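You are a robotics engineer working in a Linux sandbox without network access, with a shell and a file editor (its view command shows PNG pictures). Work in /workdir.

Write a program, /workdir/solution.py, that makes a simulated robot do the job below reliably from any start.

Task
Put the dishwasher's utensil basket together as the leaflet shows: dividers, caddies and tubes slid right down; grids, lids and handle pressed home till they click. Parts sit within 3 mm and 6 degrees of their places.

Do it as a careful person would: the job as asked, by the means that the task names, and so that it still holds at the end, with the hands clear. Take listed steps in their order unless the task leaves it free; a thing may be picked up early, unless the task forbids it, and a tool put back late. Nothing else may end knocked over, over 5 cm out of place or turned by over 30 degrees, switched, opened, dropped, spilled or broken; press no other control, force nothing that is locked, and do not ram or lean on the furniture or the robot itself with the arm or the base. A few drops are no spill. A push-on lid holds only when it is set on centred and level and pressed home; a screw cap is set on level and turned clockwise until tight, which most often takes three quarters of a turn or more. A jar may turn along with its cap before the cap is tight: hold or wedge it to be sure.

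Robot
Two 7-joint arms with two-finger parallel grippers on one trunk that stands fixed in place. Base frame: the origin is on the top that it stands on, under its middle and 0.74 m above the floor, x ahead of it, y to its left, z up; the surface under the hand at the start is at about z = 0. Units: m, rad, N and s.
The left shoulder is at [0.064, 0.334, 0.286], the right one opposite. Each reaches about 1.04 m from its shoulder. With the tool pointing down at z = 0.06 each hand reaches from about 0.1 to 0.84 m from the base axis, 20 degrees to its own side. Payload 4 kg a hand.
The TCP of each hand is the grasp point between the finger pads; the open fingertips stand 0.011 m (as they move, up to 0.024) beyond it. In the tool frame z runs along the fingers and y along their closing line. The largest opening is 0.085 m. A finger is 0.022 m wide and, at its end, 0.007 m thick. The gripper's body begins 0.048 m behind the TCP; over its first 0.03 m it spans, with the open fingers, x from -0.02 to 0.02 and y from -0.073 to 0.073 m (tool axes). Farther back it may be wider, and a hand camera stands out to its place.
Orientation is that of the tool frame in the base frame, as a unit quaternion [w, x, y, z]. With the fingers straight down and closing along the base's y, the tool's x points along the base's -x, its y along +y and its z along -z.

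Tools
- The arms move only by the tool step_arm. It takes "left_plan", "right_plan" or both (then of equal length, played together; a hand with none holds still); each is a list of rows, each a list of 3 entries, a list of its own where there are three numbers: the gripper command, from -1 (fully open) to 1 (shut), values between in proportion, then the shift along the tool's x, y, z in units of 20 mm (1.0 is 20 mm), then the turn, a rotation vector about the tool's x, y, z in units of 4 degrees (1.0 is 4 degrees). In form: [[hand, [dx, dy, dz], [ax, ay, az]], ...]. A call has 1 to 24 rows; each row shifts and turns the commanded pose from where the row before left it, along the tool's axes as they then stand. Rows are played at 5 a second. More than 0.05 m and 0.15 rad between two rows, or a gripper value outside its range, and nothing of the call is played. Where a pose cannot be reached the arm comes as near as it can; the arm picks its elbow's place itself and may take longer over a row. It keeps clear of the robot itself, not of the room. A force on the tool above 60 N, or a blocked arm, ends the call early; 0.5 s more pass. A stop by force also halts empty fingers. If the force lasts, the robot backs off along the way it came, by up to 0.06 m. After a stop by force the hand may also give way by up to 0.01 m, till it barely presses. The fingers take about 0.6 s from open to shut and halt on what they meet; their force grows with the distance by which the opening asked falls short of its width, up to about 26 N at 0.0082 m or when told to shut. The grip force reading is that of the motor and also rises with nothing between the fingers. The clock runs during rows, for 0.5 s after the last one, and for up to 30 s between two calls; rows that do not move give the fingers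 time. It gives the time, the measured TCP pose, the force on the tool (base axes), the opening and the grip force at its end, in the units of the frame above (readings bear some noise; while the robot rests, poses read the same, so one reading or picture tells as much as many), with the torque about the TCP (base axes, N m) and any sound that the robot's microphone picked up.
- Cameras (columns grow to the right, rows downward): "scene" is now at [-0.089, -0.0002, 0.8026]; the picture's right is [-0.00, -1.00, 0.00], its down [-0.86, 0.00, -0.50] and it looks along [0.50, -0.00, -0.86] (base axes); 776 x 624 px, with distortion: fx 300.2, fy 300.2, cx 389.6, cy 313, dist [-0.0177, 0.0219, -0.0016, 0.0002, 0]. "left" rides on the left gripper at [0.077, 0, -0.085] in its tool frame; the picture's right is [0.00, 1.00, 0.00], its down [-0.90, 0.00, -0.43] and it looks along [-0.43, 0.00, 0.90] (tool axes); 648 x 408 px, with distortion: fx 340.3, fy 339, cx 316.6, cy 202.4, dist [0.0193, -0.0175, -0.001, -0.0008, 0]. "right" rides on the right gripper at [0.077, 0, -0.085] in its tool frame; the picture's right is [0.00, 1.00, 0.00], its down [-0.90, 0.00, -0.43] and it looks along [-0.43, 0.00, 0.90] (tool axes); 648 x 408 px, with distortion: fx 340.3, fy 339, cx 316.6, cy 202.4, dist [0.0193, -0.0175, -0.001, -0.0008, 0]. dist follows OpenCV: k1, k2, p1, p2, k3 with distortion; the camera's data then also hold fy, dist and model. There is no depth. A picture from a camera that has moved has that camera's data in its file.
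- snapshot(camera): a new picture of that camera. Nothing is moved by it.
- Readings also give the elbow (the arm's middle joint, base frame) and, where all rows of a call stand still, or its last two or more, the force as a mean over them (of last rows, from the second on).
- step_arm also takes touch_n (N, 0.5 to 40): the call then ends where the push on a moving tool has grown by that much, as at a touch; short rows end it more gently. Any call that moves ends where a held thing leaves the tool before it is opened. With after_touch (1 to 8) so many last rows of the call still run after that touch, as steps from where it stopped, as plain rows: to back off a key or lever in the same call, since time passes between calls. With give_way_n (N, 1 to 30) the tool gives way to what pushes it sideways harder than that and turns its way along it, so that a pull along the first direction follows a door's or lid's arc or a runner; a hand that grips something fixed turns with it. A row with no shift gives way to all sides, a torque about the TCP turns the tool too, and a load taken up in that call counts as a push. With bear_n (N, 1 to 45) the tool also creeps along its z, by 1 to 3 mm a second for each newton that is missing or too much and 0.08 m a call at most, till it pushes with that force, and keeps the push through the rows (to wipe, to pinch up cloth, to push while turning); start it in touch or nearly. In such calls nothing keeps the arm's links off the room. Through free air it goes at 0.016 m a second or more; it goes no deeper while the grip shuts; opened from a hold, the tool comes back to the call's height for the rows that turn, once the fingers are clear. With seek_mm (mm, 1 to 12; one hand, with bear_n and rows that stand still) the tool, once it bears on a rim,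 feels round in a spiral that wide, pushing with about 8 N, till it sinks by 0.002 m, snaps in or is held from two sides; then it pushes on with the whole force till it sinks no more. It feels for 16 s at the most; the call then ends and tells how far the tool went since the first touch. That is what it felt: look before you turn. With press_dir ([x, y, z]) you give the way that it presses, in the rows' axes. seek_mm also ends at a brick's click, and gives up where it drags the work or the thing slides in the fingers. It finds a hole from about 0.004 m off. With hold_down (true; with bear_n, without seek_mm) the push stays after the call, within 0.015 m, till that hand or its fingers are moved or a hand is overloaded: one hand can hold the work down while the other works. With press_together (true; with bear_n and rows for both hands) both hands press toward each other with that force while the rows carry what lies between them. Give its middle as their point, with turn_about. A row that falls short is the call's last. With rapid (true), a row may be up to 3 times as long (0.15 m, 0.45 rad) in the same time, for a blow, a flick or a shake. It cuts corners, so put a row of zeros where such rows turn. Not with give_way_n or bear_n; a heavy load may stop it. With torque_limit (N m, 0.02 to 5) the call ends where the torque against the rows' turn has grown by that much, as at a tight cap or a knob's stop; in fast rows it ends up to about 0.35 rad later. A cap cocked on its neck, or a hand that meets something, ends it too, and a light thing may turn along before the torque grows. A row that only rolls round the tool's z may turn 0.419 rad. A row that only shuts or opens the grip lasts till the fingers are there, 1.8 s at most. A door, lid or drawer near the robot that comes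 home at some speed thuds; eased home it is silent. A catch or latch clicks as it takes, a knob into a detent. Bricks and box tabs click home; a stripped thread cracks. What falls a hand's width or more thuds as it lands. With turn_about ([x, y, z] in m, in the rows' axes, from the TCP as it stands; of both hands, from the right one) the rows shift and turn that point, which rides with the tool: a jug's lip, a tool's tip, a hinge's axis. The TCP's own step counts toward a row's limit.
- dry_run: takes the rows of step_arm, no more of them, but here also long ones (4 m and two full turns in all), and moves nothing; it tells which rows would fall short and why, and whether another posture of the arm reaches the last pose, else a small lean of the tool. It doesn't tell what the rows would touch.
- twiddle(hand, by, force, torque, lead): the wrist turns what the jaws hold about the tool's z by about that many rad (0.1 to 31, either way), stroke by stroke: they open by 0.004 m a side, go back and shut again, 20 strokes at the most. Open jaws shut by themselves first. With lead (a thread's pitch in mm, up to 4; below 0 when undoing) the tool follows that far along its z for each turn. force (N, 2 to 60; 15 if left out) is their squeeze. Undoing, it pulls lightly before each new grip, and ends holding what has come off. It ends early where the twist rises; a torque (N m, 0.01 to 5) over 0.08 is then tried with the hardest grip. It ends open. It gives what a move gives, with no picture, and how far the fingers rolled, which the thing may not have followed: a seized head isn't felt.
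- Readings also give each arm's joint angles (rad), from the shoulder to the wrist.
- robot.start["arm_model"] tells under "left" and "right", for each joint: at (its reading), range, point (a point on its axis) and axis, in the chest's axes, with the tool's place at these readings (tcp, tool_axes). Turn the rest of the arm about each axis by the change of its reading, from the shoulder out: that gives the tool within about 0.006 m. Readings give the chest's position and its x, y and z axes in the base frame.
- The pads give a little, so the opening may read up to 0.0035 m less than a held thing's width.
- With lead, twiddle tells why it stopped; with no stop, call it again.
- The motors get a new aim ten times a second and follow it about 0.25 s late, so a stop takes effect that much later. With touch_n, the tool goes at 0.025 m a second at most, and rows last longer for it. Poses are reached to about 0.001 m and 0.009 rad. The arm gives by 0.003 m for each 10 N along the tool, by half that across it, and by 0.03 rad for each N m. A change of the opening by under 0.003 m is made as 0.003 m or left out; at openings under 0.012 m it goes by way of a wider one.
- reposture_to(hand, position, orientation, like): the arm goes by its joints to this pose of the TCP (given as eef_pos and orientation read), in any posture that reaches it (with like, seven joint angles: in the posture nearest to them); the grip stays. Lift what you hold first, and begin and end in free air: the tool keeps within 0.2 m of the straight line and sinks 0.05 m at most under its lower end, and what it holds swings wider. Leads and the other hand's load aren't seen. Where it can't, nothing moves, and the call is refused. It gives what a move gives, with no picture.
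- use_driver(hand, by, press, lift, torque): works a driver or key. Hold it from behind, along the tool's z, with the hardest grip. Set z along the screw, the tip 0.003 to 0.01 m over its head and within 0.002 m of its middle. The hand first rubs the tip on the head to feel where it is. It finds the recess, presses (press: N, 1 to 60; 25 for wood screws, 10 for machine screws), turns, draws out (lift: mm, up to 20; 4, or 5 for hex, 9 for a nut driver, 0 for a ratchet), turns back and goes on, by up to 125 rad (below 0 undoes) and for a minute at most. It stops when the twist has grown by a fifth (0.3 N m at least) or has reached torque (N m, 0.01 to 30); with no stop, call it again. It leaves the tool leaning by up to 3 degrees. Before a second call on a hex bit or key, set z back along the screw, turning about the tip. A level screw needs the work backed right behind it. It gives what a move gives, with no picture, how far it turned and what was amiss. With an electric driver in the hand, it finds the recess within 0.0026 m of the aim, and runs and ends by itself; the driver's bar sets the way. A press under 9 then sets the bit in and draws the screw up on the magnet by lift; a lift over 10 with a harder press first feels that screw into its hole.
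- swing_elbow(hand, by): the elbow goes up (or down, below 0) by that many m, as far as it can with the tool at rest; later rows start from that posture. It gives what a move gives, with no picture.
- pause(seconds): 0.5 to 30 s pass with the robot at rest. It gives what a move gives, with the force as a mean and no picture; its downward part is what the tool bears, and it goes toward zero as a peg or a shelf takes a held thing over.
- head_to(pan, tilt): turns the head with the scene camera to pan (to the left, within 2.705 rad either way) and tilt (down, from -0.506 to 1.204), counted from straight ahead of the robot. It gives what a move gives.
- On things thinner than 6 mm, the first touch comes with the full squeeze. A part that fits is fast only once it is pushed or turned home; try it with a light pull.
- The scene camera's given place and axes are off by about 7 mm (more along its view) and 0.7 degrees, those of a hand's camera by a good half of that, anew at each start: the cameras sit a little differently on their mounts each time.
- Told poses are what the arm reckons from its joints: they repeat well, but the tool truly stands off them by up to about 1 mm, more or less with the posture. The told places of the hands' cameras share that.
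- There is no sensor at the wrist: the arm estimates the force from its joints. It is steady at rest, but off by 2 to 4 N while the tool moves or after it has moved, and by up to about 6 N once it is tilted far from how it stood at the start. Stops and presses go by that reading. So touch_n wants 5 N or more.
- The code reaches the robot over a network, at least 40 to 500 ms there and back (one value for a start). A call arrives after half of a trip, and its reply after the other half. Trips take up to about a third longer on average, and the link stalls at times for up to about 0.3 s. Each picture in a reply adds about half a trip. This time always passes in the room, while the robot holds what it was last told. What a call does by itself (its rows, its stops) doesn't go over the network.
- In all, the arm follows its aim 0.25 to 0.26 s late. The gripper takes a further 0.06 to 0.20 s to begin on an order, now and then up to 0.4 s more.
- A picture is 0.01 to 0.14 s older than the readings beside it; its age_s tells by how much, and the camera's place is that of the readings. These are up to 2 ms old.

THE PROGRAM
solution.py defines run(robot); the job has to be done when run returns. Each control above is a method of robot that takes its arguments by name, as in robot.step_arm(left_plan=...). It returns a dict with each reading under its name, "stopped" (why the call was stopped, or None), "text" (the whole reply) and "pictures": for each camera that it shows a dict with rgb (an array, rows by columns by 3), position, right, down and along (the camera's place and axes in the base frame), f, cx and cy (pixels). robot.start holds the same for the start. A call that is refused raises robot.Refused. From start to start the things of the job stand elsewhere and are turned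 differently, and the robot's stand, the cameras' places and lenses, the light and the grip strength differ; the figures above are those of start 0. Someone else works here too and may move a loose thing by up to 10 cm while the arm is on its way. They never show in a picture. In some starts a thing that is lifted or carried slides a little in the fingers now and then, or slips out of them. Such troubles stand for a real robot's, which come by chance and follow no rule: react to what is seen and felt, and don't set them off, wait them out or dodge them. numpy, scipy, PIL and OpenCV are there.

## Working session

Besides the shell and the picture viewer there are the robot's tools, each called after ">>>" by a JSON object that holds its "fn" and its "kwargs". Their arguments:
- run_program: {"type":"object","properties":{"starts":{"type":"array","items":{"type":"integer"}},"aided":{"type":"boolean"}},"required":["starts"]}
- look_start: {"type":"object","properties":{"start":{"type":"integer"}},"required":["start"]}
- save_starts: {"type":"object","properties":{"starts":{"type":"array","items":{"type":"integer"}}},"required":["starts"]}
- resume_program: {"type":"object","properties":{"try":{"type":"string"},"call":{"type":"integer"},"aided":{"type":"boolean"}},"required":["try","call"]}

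Start 0 reads:
time_s: 0.0
left_eef_pos: [0.459, -0.0226, 0.374]
left_orientation: [0.0, 0.0, 1.0, -0.001]
left_ft_force: [0.0, 0.0, 0.0]
left_moment: [0.0, 0.0, 0.0]
left_opening: 0.0851
left_gripper_force: 0.1
left_joint angles: [0.756, 0.548, 0.079, 0.897, -0.042, 1.695, 2.447]
left_elbow: [0.2239, 0.1831, 0.645]
right_eef_pos: [0.4102, -0.4397, 0.2763]
right_orientation: [0.001, 0.0, 1.0, 0.0]
right_ft_force: [0.0, 0.0, 0.0]
right_moment: [0.0, 0.0, 0.0]
right_opening: 0.0851
right_gripper_force: 0.1
right_joint angles: [0.731, 0.429, 1.464, 1.796, -0.442, 1.321, -2.302]
right_elbow: [0.202, -0.2172, 0.6658]
chest position: [0.0, -0.0, 0.2857]
chest axes: [[1.0, 0.0, 0.0], [0.0, 1.0, 0.0], [0.0, 0.0, 1.0]]
head pan, tilt: [-0.002, 1.044]
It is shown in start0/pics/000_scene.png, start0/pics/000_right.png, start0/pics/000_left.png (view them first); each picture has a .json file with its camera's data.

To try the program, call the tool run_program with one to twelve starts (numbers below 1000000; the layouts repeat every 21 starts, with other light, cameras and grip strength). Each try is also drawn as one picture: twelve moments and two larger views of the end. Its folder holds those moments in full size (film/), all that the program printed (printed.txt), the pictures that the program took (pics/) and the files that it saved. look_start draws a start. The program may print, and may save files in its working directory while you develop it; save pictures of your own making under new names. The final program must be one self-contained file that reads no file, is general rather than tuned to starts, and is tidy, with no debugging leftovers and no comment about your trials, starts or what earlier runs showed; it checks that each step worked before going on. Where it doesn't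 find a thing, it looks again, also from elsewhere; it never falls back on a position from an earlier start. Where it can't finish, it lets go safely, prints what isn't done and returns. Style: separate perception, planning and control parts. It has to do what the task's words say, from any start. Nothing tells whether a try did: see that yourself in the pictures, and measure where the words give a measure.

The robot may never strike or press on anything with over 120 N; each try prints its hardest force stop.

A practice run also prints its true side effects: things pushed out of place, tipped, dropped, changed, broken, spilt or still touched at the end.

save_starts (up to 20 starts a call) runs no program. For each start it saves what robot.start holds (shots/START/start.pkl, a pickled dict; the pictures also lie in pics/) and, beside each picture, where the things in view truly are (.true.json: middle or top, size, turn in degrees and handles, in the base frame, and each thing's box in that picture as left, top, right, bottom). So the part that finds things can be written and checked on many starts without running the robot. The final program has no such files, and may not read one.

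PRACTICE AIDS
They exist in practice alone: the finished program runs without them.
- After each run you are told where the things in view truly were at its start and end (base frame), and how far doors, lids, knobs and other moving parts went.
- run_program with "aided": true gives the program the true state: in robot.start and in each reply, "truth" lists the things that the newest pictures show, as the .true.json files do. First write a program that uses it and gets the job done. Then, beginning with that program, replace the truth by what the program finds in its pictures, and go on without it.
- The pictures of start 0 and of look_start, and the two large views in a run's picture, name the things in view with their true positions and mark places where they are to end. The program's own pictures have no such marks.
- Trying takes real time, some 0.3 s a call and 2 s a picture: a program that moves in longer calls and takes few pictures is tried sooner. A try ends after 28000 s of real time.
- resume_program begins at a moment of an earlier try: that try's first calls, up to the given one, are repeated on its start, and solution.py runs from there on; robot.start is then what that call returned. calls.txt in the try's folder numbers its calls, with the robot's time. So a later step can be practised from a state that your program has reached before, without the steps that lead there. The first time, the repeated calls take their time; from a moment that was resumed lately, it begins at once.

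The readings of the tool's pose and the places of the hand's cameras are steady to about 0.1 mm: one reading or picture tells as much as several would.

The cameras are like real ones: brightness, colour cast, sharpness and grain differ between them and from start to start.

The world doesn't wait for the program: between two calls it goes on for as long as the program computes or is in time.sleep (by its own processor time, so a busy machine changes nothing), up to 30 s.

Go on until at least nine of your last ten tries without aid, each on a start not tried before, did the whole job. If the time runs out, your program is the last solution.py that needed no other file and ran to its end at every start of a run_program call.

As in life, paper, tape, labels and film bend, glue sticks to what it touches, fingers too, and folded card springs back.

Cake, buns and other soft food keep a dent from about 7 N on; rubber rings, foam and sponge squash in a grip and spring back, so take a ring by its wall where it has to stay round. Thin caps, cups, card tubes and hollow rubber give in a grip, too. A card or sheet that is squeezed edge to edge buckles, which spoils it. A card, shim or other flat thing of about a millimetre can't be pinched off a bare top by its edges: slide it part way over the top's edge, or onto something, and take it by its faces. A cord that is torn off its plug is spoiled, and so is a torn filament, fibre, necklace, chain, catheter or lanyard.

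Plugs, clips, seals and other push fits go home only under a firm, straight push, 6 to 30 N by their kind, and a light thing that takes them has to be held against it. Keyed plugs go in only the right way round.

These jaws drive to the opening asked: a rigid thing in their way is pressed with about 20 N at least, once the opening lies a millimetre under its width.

```bash
cd /workdir; ls -laR . | head -50; cat start0/pics/*.json; nproc; free -g; python3 -V; pip list 2>/dev/null
```

```text
.:
total 16
drwxr-xr-x  4 agent agent 4096 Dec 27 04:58 .
drwxr-xr-x 22 root  root  4096 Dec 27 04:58 ..
drwxr-xr-x  2 agent agent 4096 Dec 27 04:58 pics
drwxr-xr-x  3 agent agent 4096 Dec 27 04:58 start0

./pics:
total 8
drwxr-xr-x 2 agent agent 4096 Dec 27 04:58 .
drwxr-xr-x 4 agent agent 4096 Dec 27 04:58 ..

./start0:
total 12
drwxr-xr-x 3 agent agent 4096 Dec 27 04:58 .
drwxr-xr-x 4 agent agent 4096 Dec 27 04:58 ..
drwxr-xr-x 2 agent agent 4096 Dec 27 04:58 pics

./start0/pics:
total 1380
drwxr-xr-x 2 agent agent   4096 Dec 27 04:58 .
drwxr-xr-x 3 agent agent   4096 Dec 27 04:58 ..
-rw-r--r-- 1 agent agent    276 Jan  1  1970 000_left.json
-rw-r--r-- 1 agent agent 366637 Jan  1  1970 000_left.png
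-rw-r--r-- 1 agent agent    276 Jan  1  1970 000_right.json
-rw-r--r-- 1 agent agent 394062 Jan  1  1970 000_right.png
-rw-r--r-- 1 agent agent    274 Jan  1  1970 000_scene.json
-rw-r--r-- 1 agent agent 623514 Jan  1  1970 000_scene.png
{"position": [0.3811, -0.0226, 0.4586], "right": [0.001, 1.0, -0.0013], "down": [0.9024, -0.0004, 0.4308], "along": [0.4308, -0.0016, -0.9024], "f": 340.3, "cx": 316.6, "cy": 202.4, "fy": 339.0, "dist": [0.0193, -0.0175, -0.001, -0.0008, 0], "model": "radial", "age_s": 0.047}{"position": [0.3323, -0.4395, 0.3604], "right": [0.0011, 1.0, 0.0002], "down": [0.9021, -0.0011, 0.4315], "along": [0.4315, -0.0003, -0.9021], "f": 340.3, "cx": 316.6, "cy": 202.4, "fy": 339.0, "dist": [0.0193, -0.0175, -0.001, -0.0008, 0], "model": "radial", "age_s": 0.037}{"position": [-0.089, -0.0002, 0.8026], "right": [-0.0018, -1.0, 0.0], "down": [-0.864, 0.0015, -0.5034], "along": [0.5034, -0.0009, -0.864], "f": 300.2, "cx": 389.6, "cy": 313.0, "fy": 300.2, "dist": [-0.0177, 0.0219, -0.0016, 0.0002, 0], "model": "radial", "age_s": 0.024}2
               total        used        free      shared  buff/cache   available
Mem:               3           0           3           0           0           3
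Swap:              0           0           0
Python 3.13.15
```

View /workdir/start0/pics/000_scene.png

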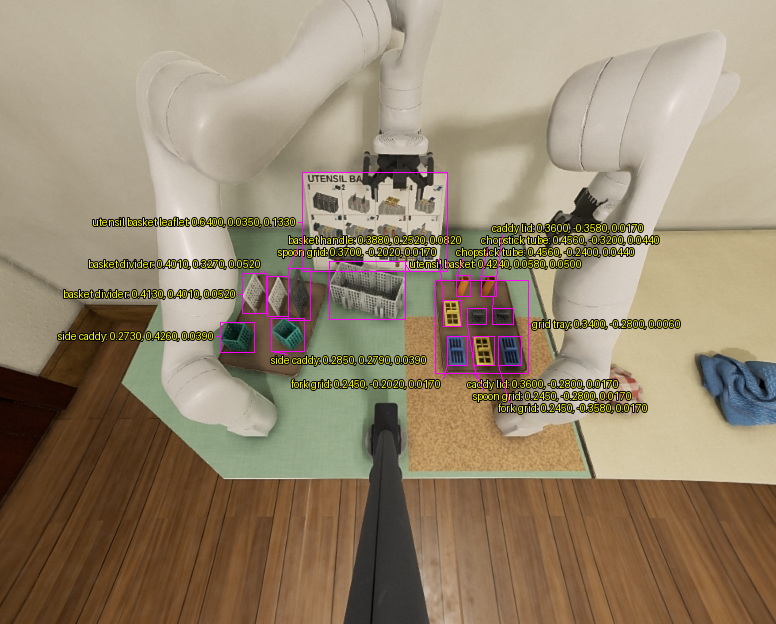

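View /workdir/start0/pics/000_left.png

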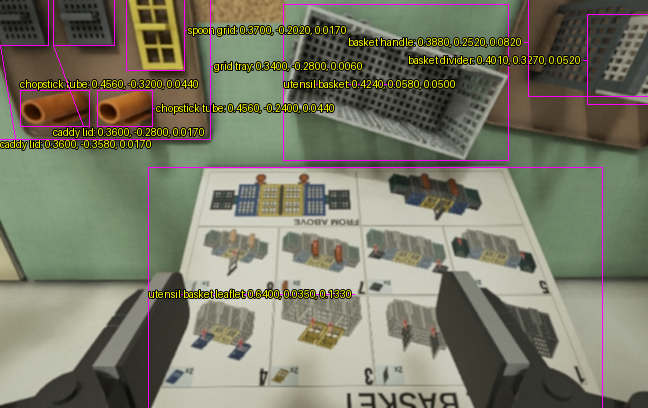

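View /workdir/start0/pics/000_right.png

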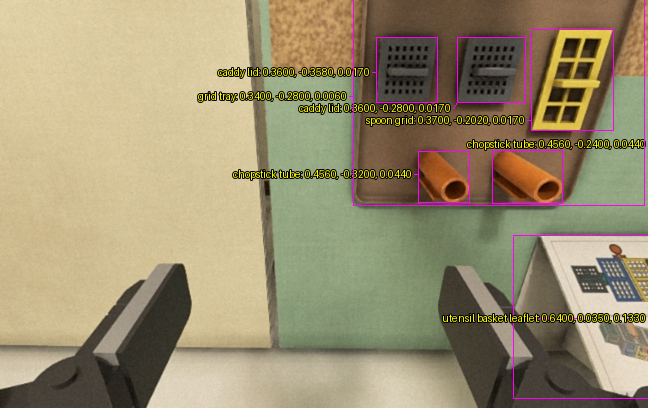

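>>> {"fn": "save_starts", "kwargs": {"starts": [0,1,2,3,4,5,6,7,8,9,10,11,12,13,14,15,16,17,18,19]}}

```text
shots/0: start.pkl, pics/000_scene.true.json, pics/000_right.true.json, pics/000_left.true.json
shots/1: start.pkl, pics/000_scene.true.json, pics/000_right.true.json, pics/000_left.true.json
shots/2: start.pkl, pics/000_scene.true.json, pics/000_right.true.json, pics/000_left.true.json
shots/3: start.pkl, pics/000_scene.true.json, pics/000_right.true.json, pics/000_left.true.json
shots/4: start.pkl, pics/000_scene.true.json, pics/000_right.true.json, pics/000_left.true.json
shots/5: start.pkl, pics/000_scene.true.json, pics/000_right.true.json, pics/000_left.true.json
shots/6: start.pkl, pics/000_scene.true.json, pics/000_right.true.json, pics/000_left.true.json
shots/7: start.pkl, pics/000_scene.true.json, pics/000_right.true.json, pics/000_left.true.json
shots/8: start.pkl, pics/000_scene.true.json, pics/000_right.true.json, pics/000_left.true.json
shots/9: start.pkl, pics/000_scene.true.json, pics/000_right.true.json, pics/000_left.true.json
shots/10: start.pkl, pics/000_scene.true.json, pics/000_right.true.json, pics/000_left.true.json
shots/11: start.pkl, pics/000_scene.true.json, pics/000_right.true.json, pics/000_left.true.json
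shots/12: start.pkl, pics/000_scene.true.json, pics/000_right.true.json, pics/000_left.true.json
shots/13: start.pkl, pics/000_scene.true.json, pics/000_right.true.json, pics/000_left.true.json
shots/14: start.pkl, pics/000_scene.true.json, pics/000_right.true.json, pics/000_left.true.json
shots/15: start.pkl, pics/000_scene.true.json, pics/000_right.true.json, pics/000_left.true.json
shots/16: start.pkl, pics/000_scene.true.json, pics/000_right.true.json, pics/000_left.true.json
shots/17: start.pkl, pics/000_scene.true.json, pics/000_right.true.json, pics/000_left.true.json
shots/18: start.pkl, pics/000_scene.true.json, pics/000_right.true.json, pics/000_left.true.json
shots/19: start.pkl, pics/000_scene.true.json, pics/000_right.true.json, pics/000_left.true.json
```

```bash
cd /workdir; ls -R shots | head -30; cat shots/0/pics/*scene*.true.json; python3 -c "
import numpy, scipy, cv2, PIL; print(numpy.__version__, scipy.__version__, cv2.__version__, PIL.__version__)"; python3 -c "import matplotlib; print(matplotlib.__version__)"; which gcc g++ cc
```

```text
shots:
0
1
10
11
12
13
14
15
16
17
18
19
2
3
4
5
6
7
8
9

shots/0:
pics
start.pkl

shots/0/pics:
000_left.json
000_left.png
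000_left.true.json
{"time_s": 0.0, "things": [{"name": "utensil basket", "centre": [0.424, 0.058, 0.05], "size": [0.218, 0.097, 0.1], "yaw": -107.0, "tilt": 0, "foot_top_z": [0.0, 0.1], "box": [329, 261, 405, 319]}, {"name": "basket divider", "centre": [0.413, 0.401, 0.052], "size": [0.003, 0.083, 0.096], "yaw": -99.0, "tilt": 0, "foot_top_z": [0.004, 0.1], "box": [242, 273, 266, 313]}, {"name": "side caddy", "centre": [0.273, 0.426, 0.039], "size": [0.057, 0.056, 0.07], "yaw": -96.0, "tilt": 0, "foot_top_z": [0.004, 0.074], "box": [220, 322, 254, 352]}, {"name": "chopstick tube", "centre": [0.456, -0.24, 0.044], "size": [0.031, 0.024, 0.08], "yaw": -180.0, "tilt": 0, "foot_top_z": [0.004, 0.084], "box": [456, 275, 470, 296]}, {"name": "basket divider", "centre": [0.401, 0.327, 0.052], "size": [0.003, 0.083, 0.096], "yaw": -99.0, "tilt": 0, "foot_top_z": [0.004, 0.1], "box": [267, 276, 288, 316]}, {"name": "side caddy", "centre": [0.285, 0.279, 0.039], "size": [0.057, 0.056, 0.07], "yaw": 145.0, "tilt": 0, "foot_top_z": [0.004, 0.074], "box": [271, 318, 304, 351]}, {"name": "chopstick tube", "centre": [0.456, -0.32, 0.044], "size": [0.031, 0.024, 0.08], "yaw": -180.0, "tilt": 0, "foot_top_z": [0.004, 0.084], "box": [481, 276, 496, 296]}, {"name": "caddy lid", "centre": [0.36, -0.28, 0.017], "size": [0.05, 0.056, 0.026], "yaw": -90.0, "tilt": 0, "foot_top_z": [0.004, 0.03], "box": [467, 308, 486, 324]}, {"name": "fork grid", "centre": [0.245, -0.202, 0.017], "size": [0.047, 0.09, 0.026], "yaw": -90.0, "tilt": 0, "foot_top_z": [0.004, 0.03], "box": [447, 336, 467, 365]}, {"name": "spoon grid", "centre": [0.245, -0.28, 0.017], "size": [0.047, 0.09, 0.026], "yaw": -90.0, "tilt": 0, "foot_top_z": [0.004, 0.03], "box": [473, 336, 494, 365]}, {"name": "caddy lid", "centre": [0.36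, -0.358, 0.017], "size": [0.05, 0.056, 0.026], "yaw": -90.0, "tilt": 0, "foot_top_z": [0.004, 0.03], "box": [492, 308, 513, 324]}, {"name": "fork grid", "centre": [0.245, -0.358, 0.017], "size": [0.047, 0.09, 0.026], "yaw": -90.0, "tilt": 0, "foot_top_z": [0.004, 0.03], "box": [498, 336, 521, 365]}, {"name": "spoon grid", "centre": [0.37, -0.202, 0.017], "size": [0.047, 0.09, 0.026], "yaw": -90.0, "tilt": 0, "foot_top_z": [0.004, 0.03], "box": [443, 300, 461, 326]}, {"name": "basket handle", "centre": [0.388, 0.252, 0.082], "size": [0.01, 0.083, 0.156], "yaw": -99.0, "tilt": 1, "foot_top_z": [0.004, 0.16], "box": [288, 268, 310, 320]}, {"name": "grid tray", "centre": [0.34, -0.28, 0.006], "size": [0.24, 0.32, 0.012], "yaw": -90.0, "tilt": 0, "foot_top_z": [0.0, 0.012], "box": [435, 280, 528, 373]}, {"name": "utensil basket leaflet", "centre": [0.64, 0.035, 0.133], "size": [0.42, 0.193, 0.265], "yaw": -90.0, "tilt": 0, "foot_top_z": [0.0, 0.265], "box": [302, 172, 447, 271]}]}2.3.5 1.16.1 4.12.0 12.3.0Traceback (most recent call last):
  File "<string>", line 1, in <module>
    import matplotlib; print(matplotlib.__version__)
    ^^^^^^^^^^^^^^^^^
ModuleNotFoundError: No module named 'matplotlib'
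which: no gcc in (/usr/local/sbin:/usr/local/bin:/usr/sbin:/usr/bin:/sbin:/bin)
which: no g++ in (/usr/local/sbin:/usr/local/bin:/usr/sbin:/usr/bin:/sbin:/bin)
which: no cc in (/usr/local/sbin:/usr/local/bin:/usr/sbin:/usr/bin:/sbin:/bin)
```

```bash
cd /workdir; mkdir -p dev view; cat > dev/t1.py <<'E'
import json,pickle,numpy as np
from PIL import Image
for s in range(20):
    th={}
    t=json.load(open(f'shots/{s}/pics/000_scene.true.json'))['things']
    print('---',s)
    for x in sorted(t,key=lambda x:x['name']):
        print('  ',x['name'],x['centre'],x['size'],x['yaw'],x['tilt'],x['foot_top_z'])
d=pickle.load(open('shots/0/start.pkl','rb'))
for k,v in d.items():
    if k!='pictures': print(k,v)
print({k:{a:(b.shape if a=='rgb' else b) for a,b in v.items()} for k,v in d['pictures'].items()})
ims=[Image.open(f'shots/{s}/pics/000_scene.png').crop((130,130,650,480)) for s in range(20)]
for k in range(0,20,6):
    W=Image.new('RGB',(520*3,350*2))
    for i,im in enumerate(ims[k:k+6]): W.paste(im,((i%3)*520,(i//3)*350))
    W.save(f'view/sc{k}.png')
E
python3 dev/t1.py > view/t1.txt; head -120 view/t1.txt; tail -30 view/t1.txt
```

```text
--- 0
   basket divider [0.413, 0.401, 0.052] [0.003, 0.083, 0.096] -99.0 0 [0.004, 0.1]
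   basket divider [0.401, 0.327, 0.052] [0.003, 0.083, 0.096] -99.0 0 [0.004, 0.1]
   basket handle [0.388, 0.252, 0.082] [0.01, 0.083, 0.156] -99.0 1 [0.004, 0.16]
   caddy lid [0.36, -0.28, 0.017] [0.05, 0.056, 0.026] -90.0 0 [0.004, 0.03]
   caddy lid [0.36, -0.358, 0.017] [0.05, 0.056, 0.026] -90.0 0 [0.004, 0.03]
   chopstick tube [0.456, -0.24, 0.044] [0.031, 0.024, 0.08] -180.0 0 [0.004, 0.084]
   chopstick tube [0.456, -0.32, 0.044] [0.031, 0.024, 0.08] -180.0 0 [0.004, 0.084]
   fork grid [0.245, -0.202, 0.017] [0.047, 0.09, 0.026] -90.0 0 [0.004, 0.03]
   fork grid [0.245, -0.358, 0.017] [0.047, 0.09, 0.026] -90.0 0 [0.004, 0.03]
   grid tray [0.34, -0.28, 0.006] [0.24, 0.32, 0.012] -90.0 0 [0.0, 0.012]
   side caddy [0.273, 0.426, 0.039] [0.057, 0.056, 0.07] -96.0 0 [0.004, 0.074]
   side caddy [0.285, 0.279, 0.039] [0.057, 0.056, 0.07] 145.0 0 [0.004, 0.074]
   spoon grid [0.245, -0.28, 0.017] [0.047, 0.09, 0.026] -90.0 0 [0.004, 0.03]
   spoon grid [0.37, -0.202, 0.017] [0.047, 0.09, 0.026] -90.0 0 [0.004, 0.03]
   utensil basket [0.424, 0.058, 0.05] [0.218, 0.097, 0.1] -107.0 0 [0.0, 0.1]
   utensil basket leaflet [0.64, 0.035, 0.133] [0.42, 0.193, 0.265] -90.0 0 [0.0, 0.265]
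--- 1
   basket divider [0.4, 0.475, 0.052] [0.003, 0.083, 0.096] -90.0 0 [0.004, 0.1]
   basket divider [0.4, 0.4, 0.052] [0.003, 0.083, 0.096] -90.0 0 [0.004, 0.1]
   basket handle [0.4, 0.324, 0.082] [0.01, 0.083, 0.156] -90.0 1 [0.004, 0.16]
   caddy lid [0.36, -0.23, 0.017] [0.05, 0.056, 0.026] -90.0 0 [0.004, 0.03]
   caddy lid [0.36, -0.308, 0.017] [0.05, 0.056, 0.026] -90.0 0 [0.004, 0.03]
   chopstick tube [0.456, -0.19, 0.044] [0.031, 0.024, 0.08] -180.0 0 [0.004, 0.084]
   chopstick tube [0.456, -0.27, 0.044] [0.031, 0.024, 0.08] -180.0 0 [0.004, 0.084]
   fork grid [0.245, -0.152, 0.017] [0.047, 0.09, 0.026] -90.0 0 [0.004, 0.03]
   fork grid [0.245, -0.308, 0.017] [0.047, 0.09, 0.026] -90.0 0 [0.004, 0.03]
   grid tray [0.34, -0.23, 0.006] [0.24, 0.32, 0.012] -90.0 0 [0.0, 0.012]
   side caddy [0.277, 0.484, 0.039] [0.057, 0.056, 0.07] -168.0 0 [0.004, 0.074]
   side caddy [0.246, 0.329, 0.039] [0.057, 0.056, 0.07] 176.0 0 [0.004, 0.074]
   spoon grid [0.148, -0.248, 0.013] [0.047, 0.09, 0.026] 175.0 0 [0.0, 0.026]
   spoon grid [0.37, -0.152, 0.017] [0.047, 0.09, 0.026] -90.0 0 [0.004, 0.03]
   utensil basket [0.448, 0.058, 0.05] [0.218, 0.097, 0.1] -92.0 0 [0.0, 0.1]
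   utensil basket leaflet [0.626, 0.105, 0.133] [0.42, 0.193, 0.265] -87.0 0 [0.0, 0.265]
--- 2
   basket divider [0.424, 0.438, 0.052] [0.003, 0.083, 0.096] -91.0 0 [0.004, 0.1]
   basket divider [0.423, 0.363, 0.052] [0.003, 0.083, 0.096] -91.0 0 [0.004, 0.1]
   basket handle [0.422, 0.287, 0.082] [0.01, 0.083, 0.156] -91.0 1 [0.004, 0.16]
   caddy lid [0.36, -0.23, 0.017] [0.05, 0.056, 0.026] -90.0 0 [0.004, 0.03]
   caddy lid [0.36, -0.308, 0.017] [0.05, 0.056, 0.026] -90.0 0 [0.004, 0.03]
   chopstick tube [0.456, -0.19, 0.044] [0.031, 0.024, 0.08] -180.0 0 [0.004, 0.084]
   chopstick tube [0.456, -0.27, 0.044] [0.031, 0.024, 0.08] -180.0 0 [0.004, 0.084]
   fork grid [0.186, -0.162, 0.017] [0.047, 0.09, 0.026] 79.0 0 [0.004, 0.03]
   fork grid [0.245, -0.308, 0.017] [0.047, 0.09, 0.026] -90.0 0 [0.004, 0.03]
   grid tray [0.34, -0.23, 0.006] [0.24, 0.32, 0.012] -90.0 0 [0.0, 0.012]
   side caddy [0.274, 0.31, 0.039] [0.057, 0.056, 0.07] -1.0 0 [0.004, 0.074]
   spoon grid [0.245, -0.23, 0.017] [0.047, 0.09, 0.026] -90.0 0 [0.004, 0.03]
   spoon grid [0.37, -0.152, 0.017] [0.047, 0.09, 0.026] -90.0 0 [0.004, 0.03]
   utensil basket [0.416, 0.052, 0.05] [0.218, 0.097, 0.1] 66.0 0 [0.0, 0.1]
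   utensil basket leaflet [0.64, 0.085, 0.133] [0.42, 0.193, 0.265] -90.0 0 [0.0, 0.265]
--- 3
   basket divider [0.388, 0.52, 0.052] [0.003, 0.083, 0.096] -89.0 0 [0.004, 0.1]
   basket divider [0.389, 0.445, 0.052] [0.003, 0.083, 0.096] -89.0 0 [0.004, 0.1]
   basket handle [0.391, 0.369, 0.082] [0.01, 0.083, 0.156] -89.0 1 [0.004, 0.16]
   caddy lid [0.36, -0.18, 0.017] [0.05, 0.056, 0.026] -90.0 0 [0.004, 0.03]
   caddy lid [0.36, -0.258, 0.017] [0.05, 0.056, 0.026] -90.0 0 [0.004, 0.03]
   chopstick tube [0.456, -0.14, 0.044] [0.031, 0.024, 0.08] -180.0 0 [0.004, 0.084]
   chopstick tube [0.456, -0.22, 0.044] [0.031, 0.024, 0.08] -180.0 0 [0.004, 0.084]
   fork grid [0.245, -0.102, 0.017] [0.047, 0.09, 0.026] -90.0 0 [0.004, 0.03]
   fork grid [0.245, -0.258, 0.017] [0.047, 0.09, 0.026] -90.0 0 [0.004, 0.03]
   grid tray [0.34, -0.18, 0.006] [0.24, 0.32, 0.012] -90.0 0 [0.0, 0.012]
   side caddy [0.224, 0.37, 0.039] [0.057, 0.056, 0.07] 143.0 0 [0.004, 0.074]
   spoon grid [0.245, -0.18, 0.017] [0.047, 0.09, 0.026] -90.0 0 [0.004, 0.03]
   spoon grid [0.37, -0.102, 0.017] [0.047, 0.09, 0.026] -90.0 0 [0.004, 0.03]
   utensil basket [0.427, 0.164, 0.05] [0.218, 0.097, 0.1] -79.0 0 [0.0, 0.1]
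   utensil basket leaflet [0.637, 0.152, 0.133] [0.42, 0.193, 0.265] -92.0 0 [0.0, 0.265]
--- 4
   basket divider [0.402, 0.513, 0.052] [0.003, 0.083, 0.096] -86.0 0 [0.004, 0.1]
   basket divider [0.407, 0.438, 0.052] [0.003, 0.083, 0.096] -86.0 0 [0.004, 0.1]
   basket handle [0.413, 0.362, 0.082] [0.01, 0.083, 0.156] -86.0 1 [0.004, 0.16]
   caddy lid [0.36, -0.18, 0.017] [0.05, 0.056, 0.026] -90.0 0 [0.004, 0.03]
   caddy lid [0.36, -0.258, 0.017] [0.05, 0.056, 0.026] -90.0 0 [0.004, 0.03]
   chopstick tube [0.456, -0.14, 0.044] [0.031, 0.024, 0.08] -180.0 0 [0.004, 0.084]
   chopstick tube [0.456, -0.22, 0.044] [0.031, 0.024, 0.08] -180.0 0 [0.004, 0.084]
   fork grid [0.177, -0.102, 0.017] [0.047, 0.09, 0.026] -74.0 5 [0.0, 0.034]
   fork grid [0.245, -0.258, 0.017] [0.047, 0.09, 0.026] -90.0 0 [0.004, 0.03]
   grid tray [0.34, -0.18, 0.006] [0.24, 0.32, 0.012] -90.0 0 [0.0, 0.012]
   side caddy [0.29, 0.507, 0.039] [0.057, 0.056, 0.07] 127.0 0 [0.004, 0.074]
   side caddy [0.325, 0.359, 0.039] [0.057, 0.056, 0.07] -80.0 0 [0.004, 0.074]
   spoon grid [0.245, -0.18, 0.017] [0.047, 0.09, 0.026] -90.0 0 [0.004, 0.03]
   spoon grid [0.37, -0.102, 0.017] [0.047, 0.09, 0.026] -90.0 0 [0.004, 0.03]
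   utensil basket [0.428, 0.142, 0.05] [0.218, 0.097, 0.1] -89.0 0 [0.0, 0.1]
   utensil basket leaflet [0.64, 0.239, 0.133] [0.42, 0.193, 0.265] -90.0 0 [0.0, 0.265]
--- 5
   basket divider [0.398, 0.47, 0.052] [0.003, 0.083, 0.096] -93.0 0 [0.004, 0.1]
   basket divider [0.394, 0.395, 0.052] [0.003, 0.083, 0.096] -93.0 0 [0.004, 0.1]
   basket handle [0.389, 0.319, 0.082] [0.01, 0.083, 0.156] -93.0 1 [0.004, 0.16]
   caddy lid [0.36, -0.23, 0.017] [0.05, 0.056, 0.026] -90.0 0 [0.004, 0.03]
   caddy lid [0.36, -0.308, 0.017] [0.05, 0.056, 0.026] -90.0 0 [0.004, 0.03]
   chopstick tube [0.456, -0.19, 0.044] [0.031, 0.024, 0.08] -180.0 0 [0.004, 0.084]
   chopstick tube [0.456, -0.27, 0.044] [0.031, 0.024, 0.08] -180.0 0 [0.004, 0.084]
   fork grid [0.143, -0.153, 0.013] [0.047, 0.09, 0.026] 164.0 0 [0.0, 0.026]
   fork grid [0.245, -0.308, 0.017] [0.047, 0.09, 0.026] -90.0 0 [0.004, 0.03]
   grid tray [0.34, -0.23, 0.006] [0.24, 0.32, 0.012] -90.0 0 [0.0, 0.012]
   side caddy [0.256, 0.45, 0.039] [0.057, 0.056, 0.07] 50.0 0 [0.004, 0.074]
   side caddy [0.247, 0.364, 0.039] [0.057, 0.056, 0.07] -85.0 0 [0.004, 0.074]
   spoon grid [0.245, -0.23, 0.017] [0.047, 0.09, 0.026] -90.0 0 [0.004, 0.03]
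   spoon grid [0.37, -0.152, 0.017] [0.047, 0.09, 0.026] -90.0 0 [0.004, 0.03]
   utensil basket [0.436, 0.136, 0.05] [0.218, 0.097, 0.1] -82.0 0 [0.0, 0.1]
   utensil basket leaflet [0.612, 0.052, 0.133] [0.42, 0.193, 0.265] -90.0 0 [0.0, 0.265]
--- 6
   basket divider [0.417, 0.51, 0.052] [0.003, 0.083, 0.096] -95.0 0 [0.004, 0.1]
   basket divider [0.411, 0.436, 0.052] [0.003, 0.083, 0.096] -95.0 0 [0.004, 0.1]
   basket handle [0.405, 0.36, 0.082] [0.01, 0.083, 0.156] -95.0 1 [0.004, 0.16]
   caddy lid [0.36, -0.18, 0.017] [0.05, 0.056, 0.026] -90.0 0 [0.004, 0.03]
   caddy lid [0.36, -0.258, 0.017] [0.05, 0.056, 0.026] -90.0 0 [0.004, 0.03]
   chopstick tube [0.456, -0.14, 0.044] [0.031, 0.024, 0.08] -180.0 0 [0.004, 0.084]
   chopstick tube [0.456, -0.22, 0.044] [0.031, 0.024, 0.08] -180.0 0 [0.004, 0.084]
   fork grid [0.245, -0.102, 0.017] [0.047, 0.09, 0.026] -90.0 0 [0.004, 0.03]
   fork grid [0.245, -0.258, 0.017] [0.047, 0.09, 0.026] -90.0 0 [0.004, 0.03]
   grid tray [0.34, -0.18, 0.006] [0.24, 0.32, 0.012] -90.0 0 [0.0, 0.012]
   side caddy [0.268, 0.503, 0.039] [0.057, 0.056, 0.07] -5.0 0 [0.004, 0.074]
   side caddy [0.225, 0.387, 0.039] [0.057, 0.056, 0.07] 71.0 0 [0.004, 0.074]
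   spoon grid [0.245, -0.18, 0.017] [0.047, 0.09, 0.026] -90.0 0 [0.004, 0.03]
   spoon grid [0.37, -0.102, 0.017] [0.047, 0.09, 0.026] -90.0 0 [0.004, 0.03]
   utensil basket [0.457, 0.126, 0.05] [0.218, 0.097, 0.1] -88.0 0 [0.0, 0.1]
   utensil basket leaflet [0.64, 0.135, 0.133] [0.42, 0.193, 0.265] -90.0 0 [0.0, 0.265]
--- 7
   basket divider [0.407, 0.522, 0.052] [0.003, 0.083, 0.096] -95.0 0 [0.004, 0.1]
   basket divider [0.4, 0.447, 0.052] [0.003, 0.083, 0.096] -95.0 0 [0.004, 0.1]
right_moment: [0.0, 0.0, 0.0]
right_opening: 0.0851
right_gripper_force: 0.1
right_joint angles: [0.731, 0.429, 1.464, 1.796, -0.442, 1.321, -2.302]
right_elbow: [0.202, -0.2172, 0.6658]
chest position: [0.0, -0.0, 0.2857]
chest axes: [[1.0, 0.0, 0.0], [0.0, 1.0, 0.0], [0.0, 0.0, 1.0]]
head pan, tilt: [-0.002, 1.044]
time_s 0.0
left_eef_pos [0.459, -0.0226, 0.374]
left_orientation [0.0, 0.0, 1.0, -0.001]
left_ft_force [0.0, 0.0, 0.0]
left_moment [0.0, 0.0, 0.0]
left_opening 0.0851
left_gripper_force 0.1
left_joint angles [0.756, 0.548, 0.079, 0.897, -0.042, 1.695, 2.447]
left_elbow [0.2239, 0.1831, 0.645]
right_eef_pos [0.4102, -0.4397, 0.2763]
right_orientation [0.001, 0.0, 1.0, 0.0]
right_ft_force [0.0, 0.0, 0.0]
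right_moment [0.0, 0.0, 0.0]
right_opening 0.0851
right_gripper_force 0.1
right_joint angles [0.731, 0.429, 1.464, 1.796, -0.442, 1.321, -2.302]
right_elbow [0.202, -0.2172, 0.6658]
chest position [0.0, -0.0, 0.2857]
chest axes [[1.0, 0.0, 0.0], [0.0, 1.0, 0.0], [0.0, 0.0, 1.0]]
head pan, tilt [-0.002, 1.044]
arm_model {'left': {'at': [0.7566, 0.54891, 0.07802, 0.89762, -0.04241, 1.69506, 2.44643], 'range': [[-3.05433, 3.05433], [-2.19911, 2.19911], [-3.05433, 3.05433], [0.03491, 2.53073], [-3.05433, 3.05433], [-2.04204, 2.04204], [-3.05433, 3.05433]], 'point': [[0.06, 0.33, -0.1283], [0.0637, 0.3339, 0.0], [0.1479, 0.2632, 0.1795], [0.2236, 0.183, 0.3587], [0.3784, 0.0456, 0.3846], [0.459, -0.0218, 0.3979], [0.4589, -0.0223, 0.2304]], 'axis': [[0.0, 0.0, -1.0], [0.6864, 0.7272, 0.0], [0.3794, -0.3581, 0.8531], [0.6359, 0.7707, 0.0407], [0.762, -0.6354, 0.1252], [0.6405, 0.7679, -0.0013], [0.0002, -0.0019, -1.0]], 'slides': [False, False, False, False, False, False, False], 'tcp': [0.459, -0.0225, 0.0884], 'tool_axes': [[-1.0, 0.0, -0.0002], [0.0, 1.0, -0.0019], [0.0002, -0.0019, -1.0]]}, 'right': {'at': [0.73059, 0.4297, 1.46503, 1.79559, -0.44227, 1.32209, -2.30209], 'range': [[-3.05433, 3.05433], [-2.19911, 2.19911], [-3.05433, 3.05433], [0.03491, 2.53073], [-3.05433, 3.05433], [-2.04204, 2.04204], [-3.05433, 3.05433]], 'point': [[0.06, -0.33, -0.1283], [0.0636, -0.334, 0.0], [0.1331, -0.2803, 0.1913], [0.2022, -0.2175, 0.3799], [0.341, -0.3635, 0.3261], [0.4097, -0.4398, 0.3001], [0.41, -0.4397, 0.1326]], 'axis': [[0.0, 0.0, 1.0], [-0.6673, 0.7448, 0.0], [-0.3102, -0.278, -0.9091], [0.6029, 0.6819, -0.4142], [-0.6474, 0.7216, 0.2455], [0.7445, 0.6677, 0.0007], [-0.001, 0.0001, 1.0]], 'slides': [False, False, False, False, False, False, False], 'tcp': [0.4101, -0.4397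, -0.0094], 'tool_axes': [[-1.0, 0.0001, -0.001], [0.0001, 1.0, -0.0001], [0.001, -0.0001, -1.0]]}}
{'scene': {'position': array([-8.900e-02, -2.000e-04,  8.026e-01]), 'right': array([-0.0018, -1.    ,  0.    ]), 'down': array([-0.864 ,  0.0015, -0.5034]), 'along': array([ 0.5034, -0.0009, -0.864 ]), 'f': 300.2, 'cx': 389.6, 'cy': 313.0, 'fy': 300.2, 'dist': array([-0.0177,  0.0219, -0.0016,  0.0002,  0.    ]), 'model': 'radial', 'age_s': 0.024, 'rgb': (624, 776, 3)}, 'right': {'position': array([ 0.3323, -0.4395,  0.3604]), 'right': array([1.1e-03, 1.0e+00, 2.0e-04]), 'down': array([ 0.9021, -0.0011,  0.4315]), 'along': array([ 4.315e-01, -3.000e-04, -9.021e-01]), 'f': 340.3, 'cx': 316.6, 'cy': 202.4, 'fy': 339.0, 'dist': array([ 0.0193, -0.0175, -0.001 , -0.0008,  0.    ]), 'model': 'radial', 'age_s': 0.037, 'rgb': (408, 648, 3)}, 'left': {'position': array([ 0.3811, -0.0226,  0.4586]), 'right': array([ 0.001 ,  1.    , -0.0013]), 'down': array([ 9.024e-01, -4.000e-04,  4.308e-01]), 'along': array([ 0.4308, -0.0016, -0.9024]), 'f': 340.3, 'cx': 316.6, 'cy': 202.4, 'fy': 339.0, 'dist': array([ 0.0193, -0.0175, -0.001 , -0.0008,  0.    ]), 'model': 'radial', 'age_s': 0.047, 'rgb': (408, 648, 3)}}
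```

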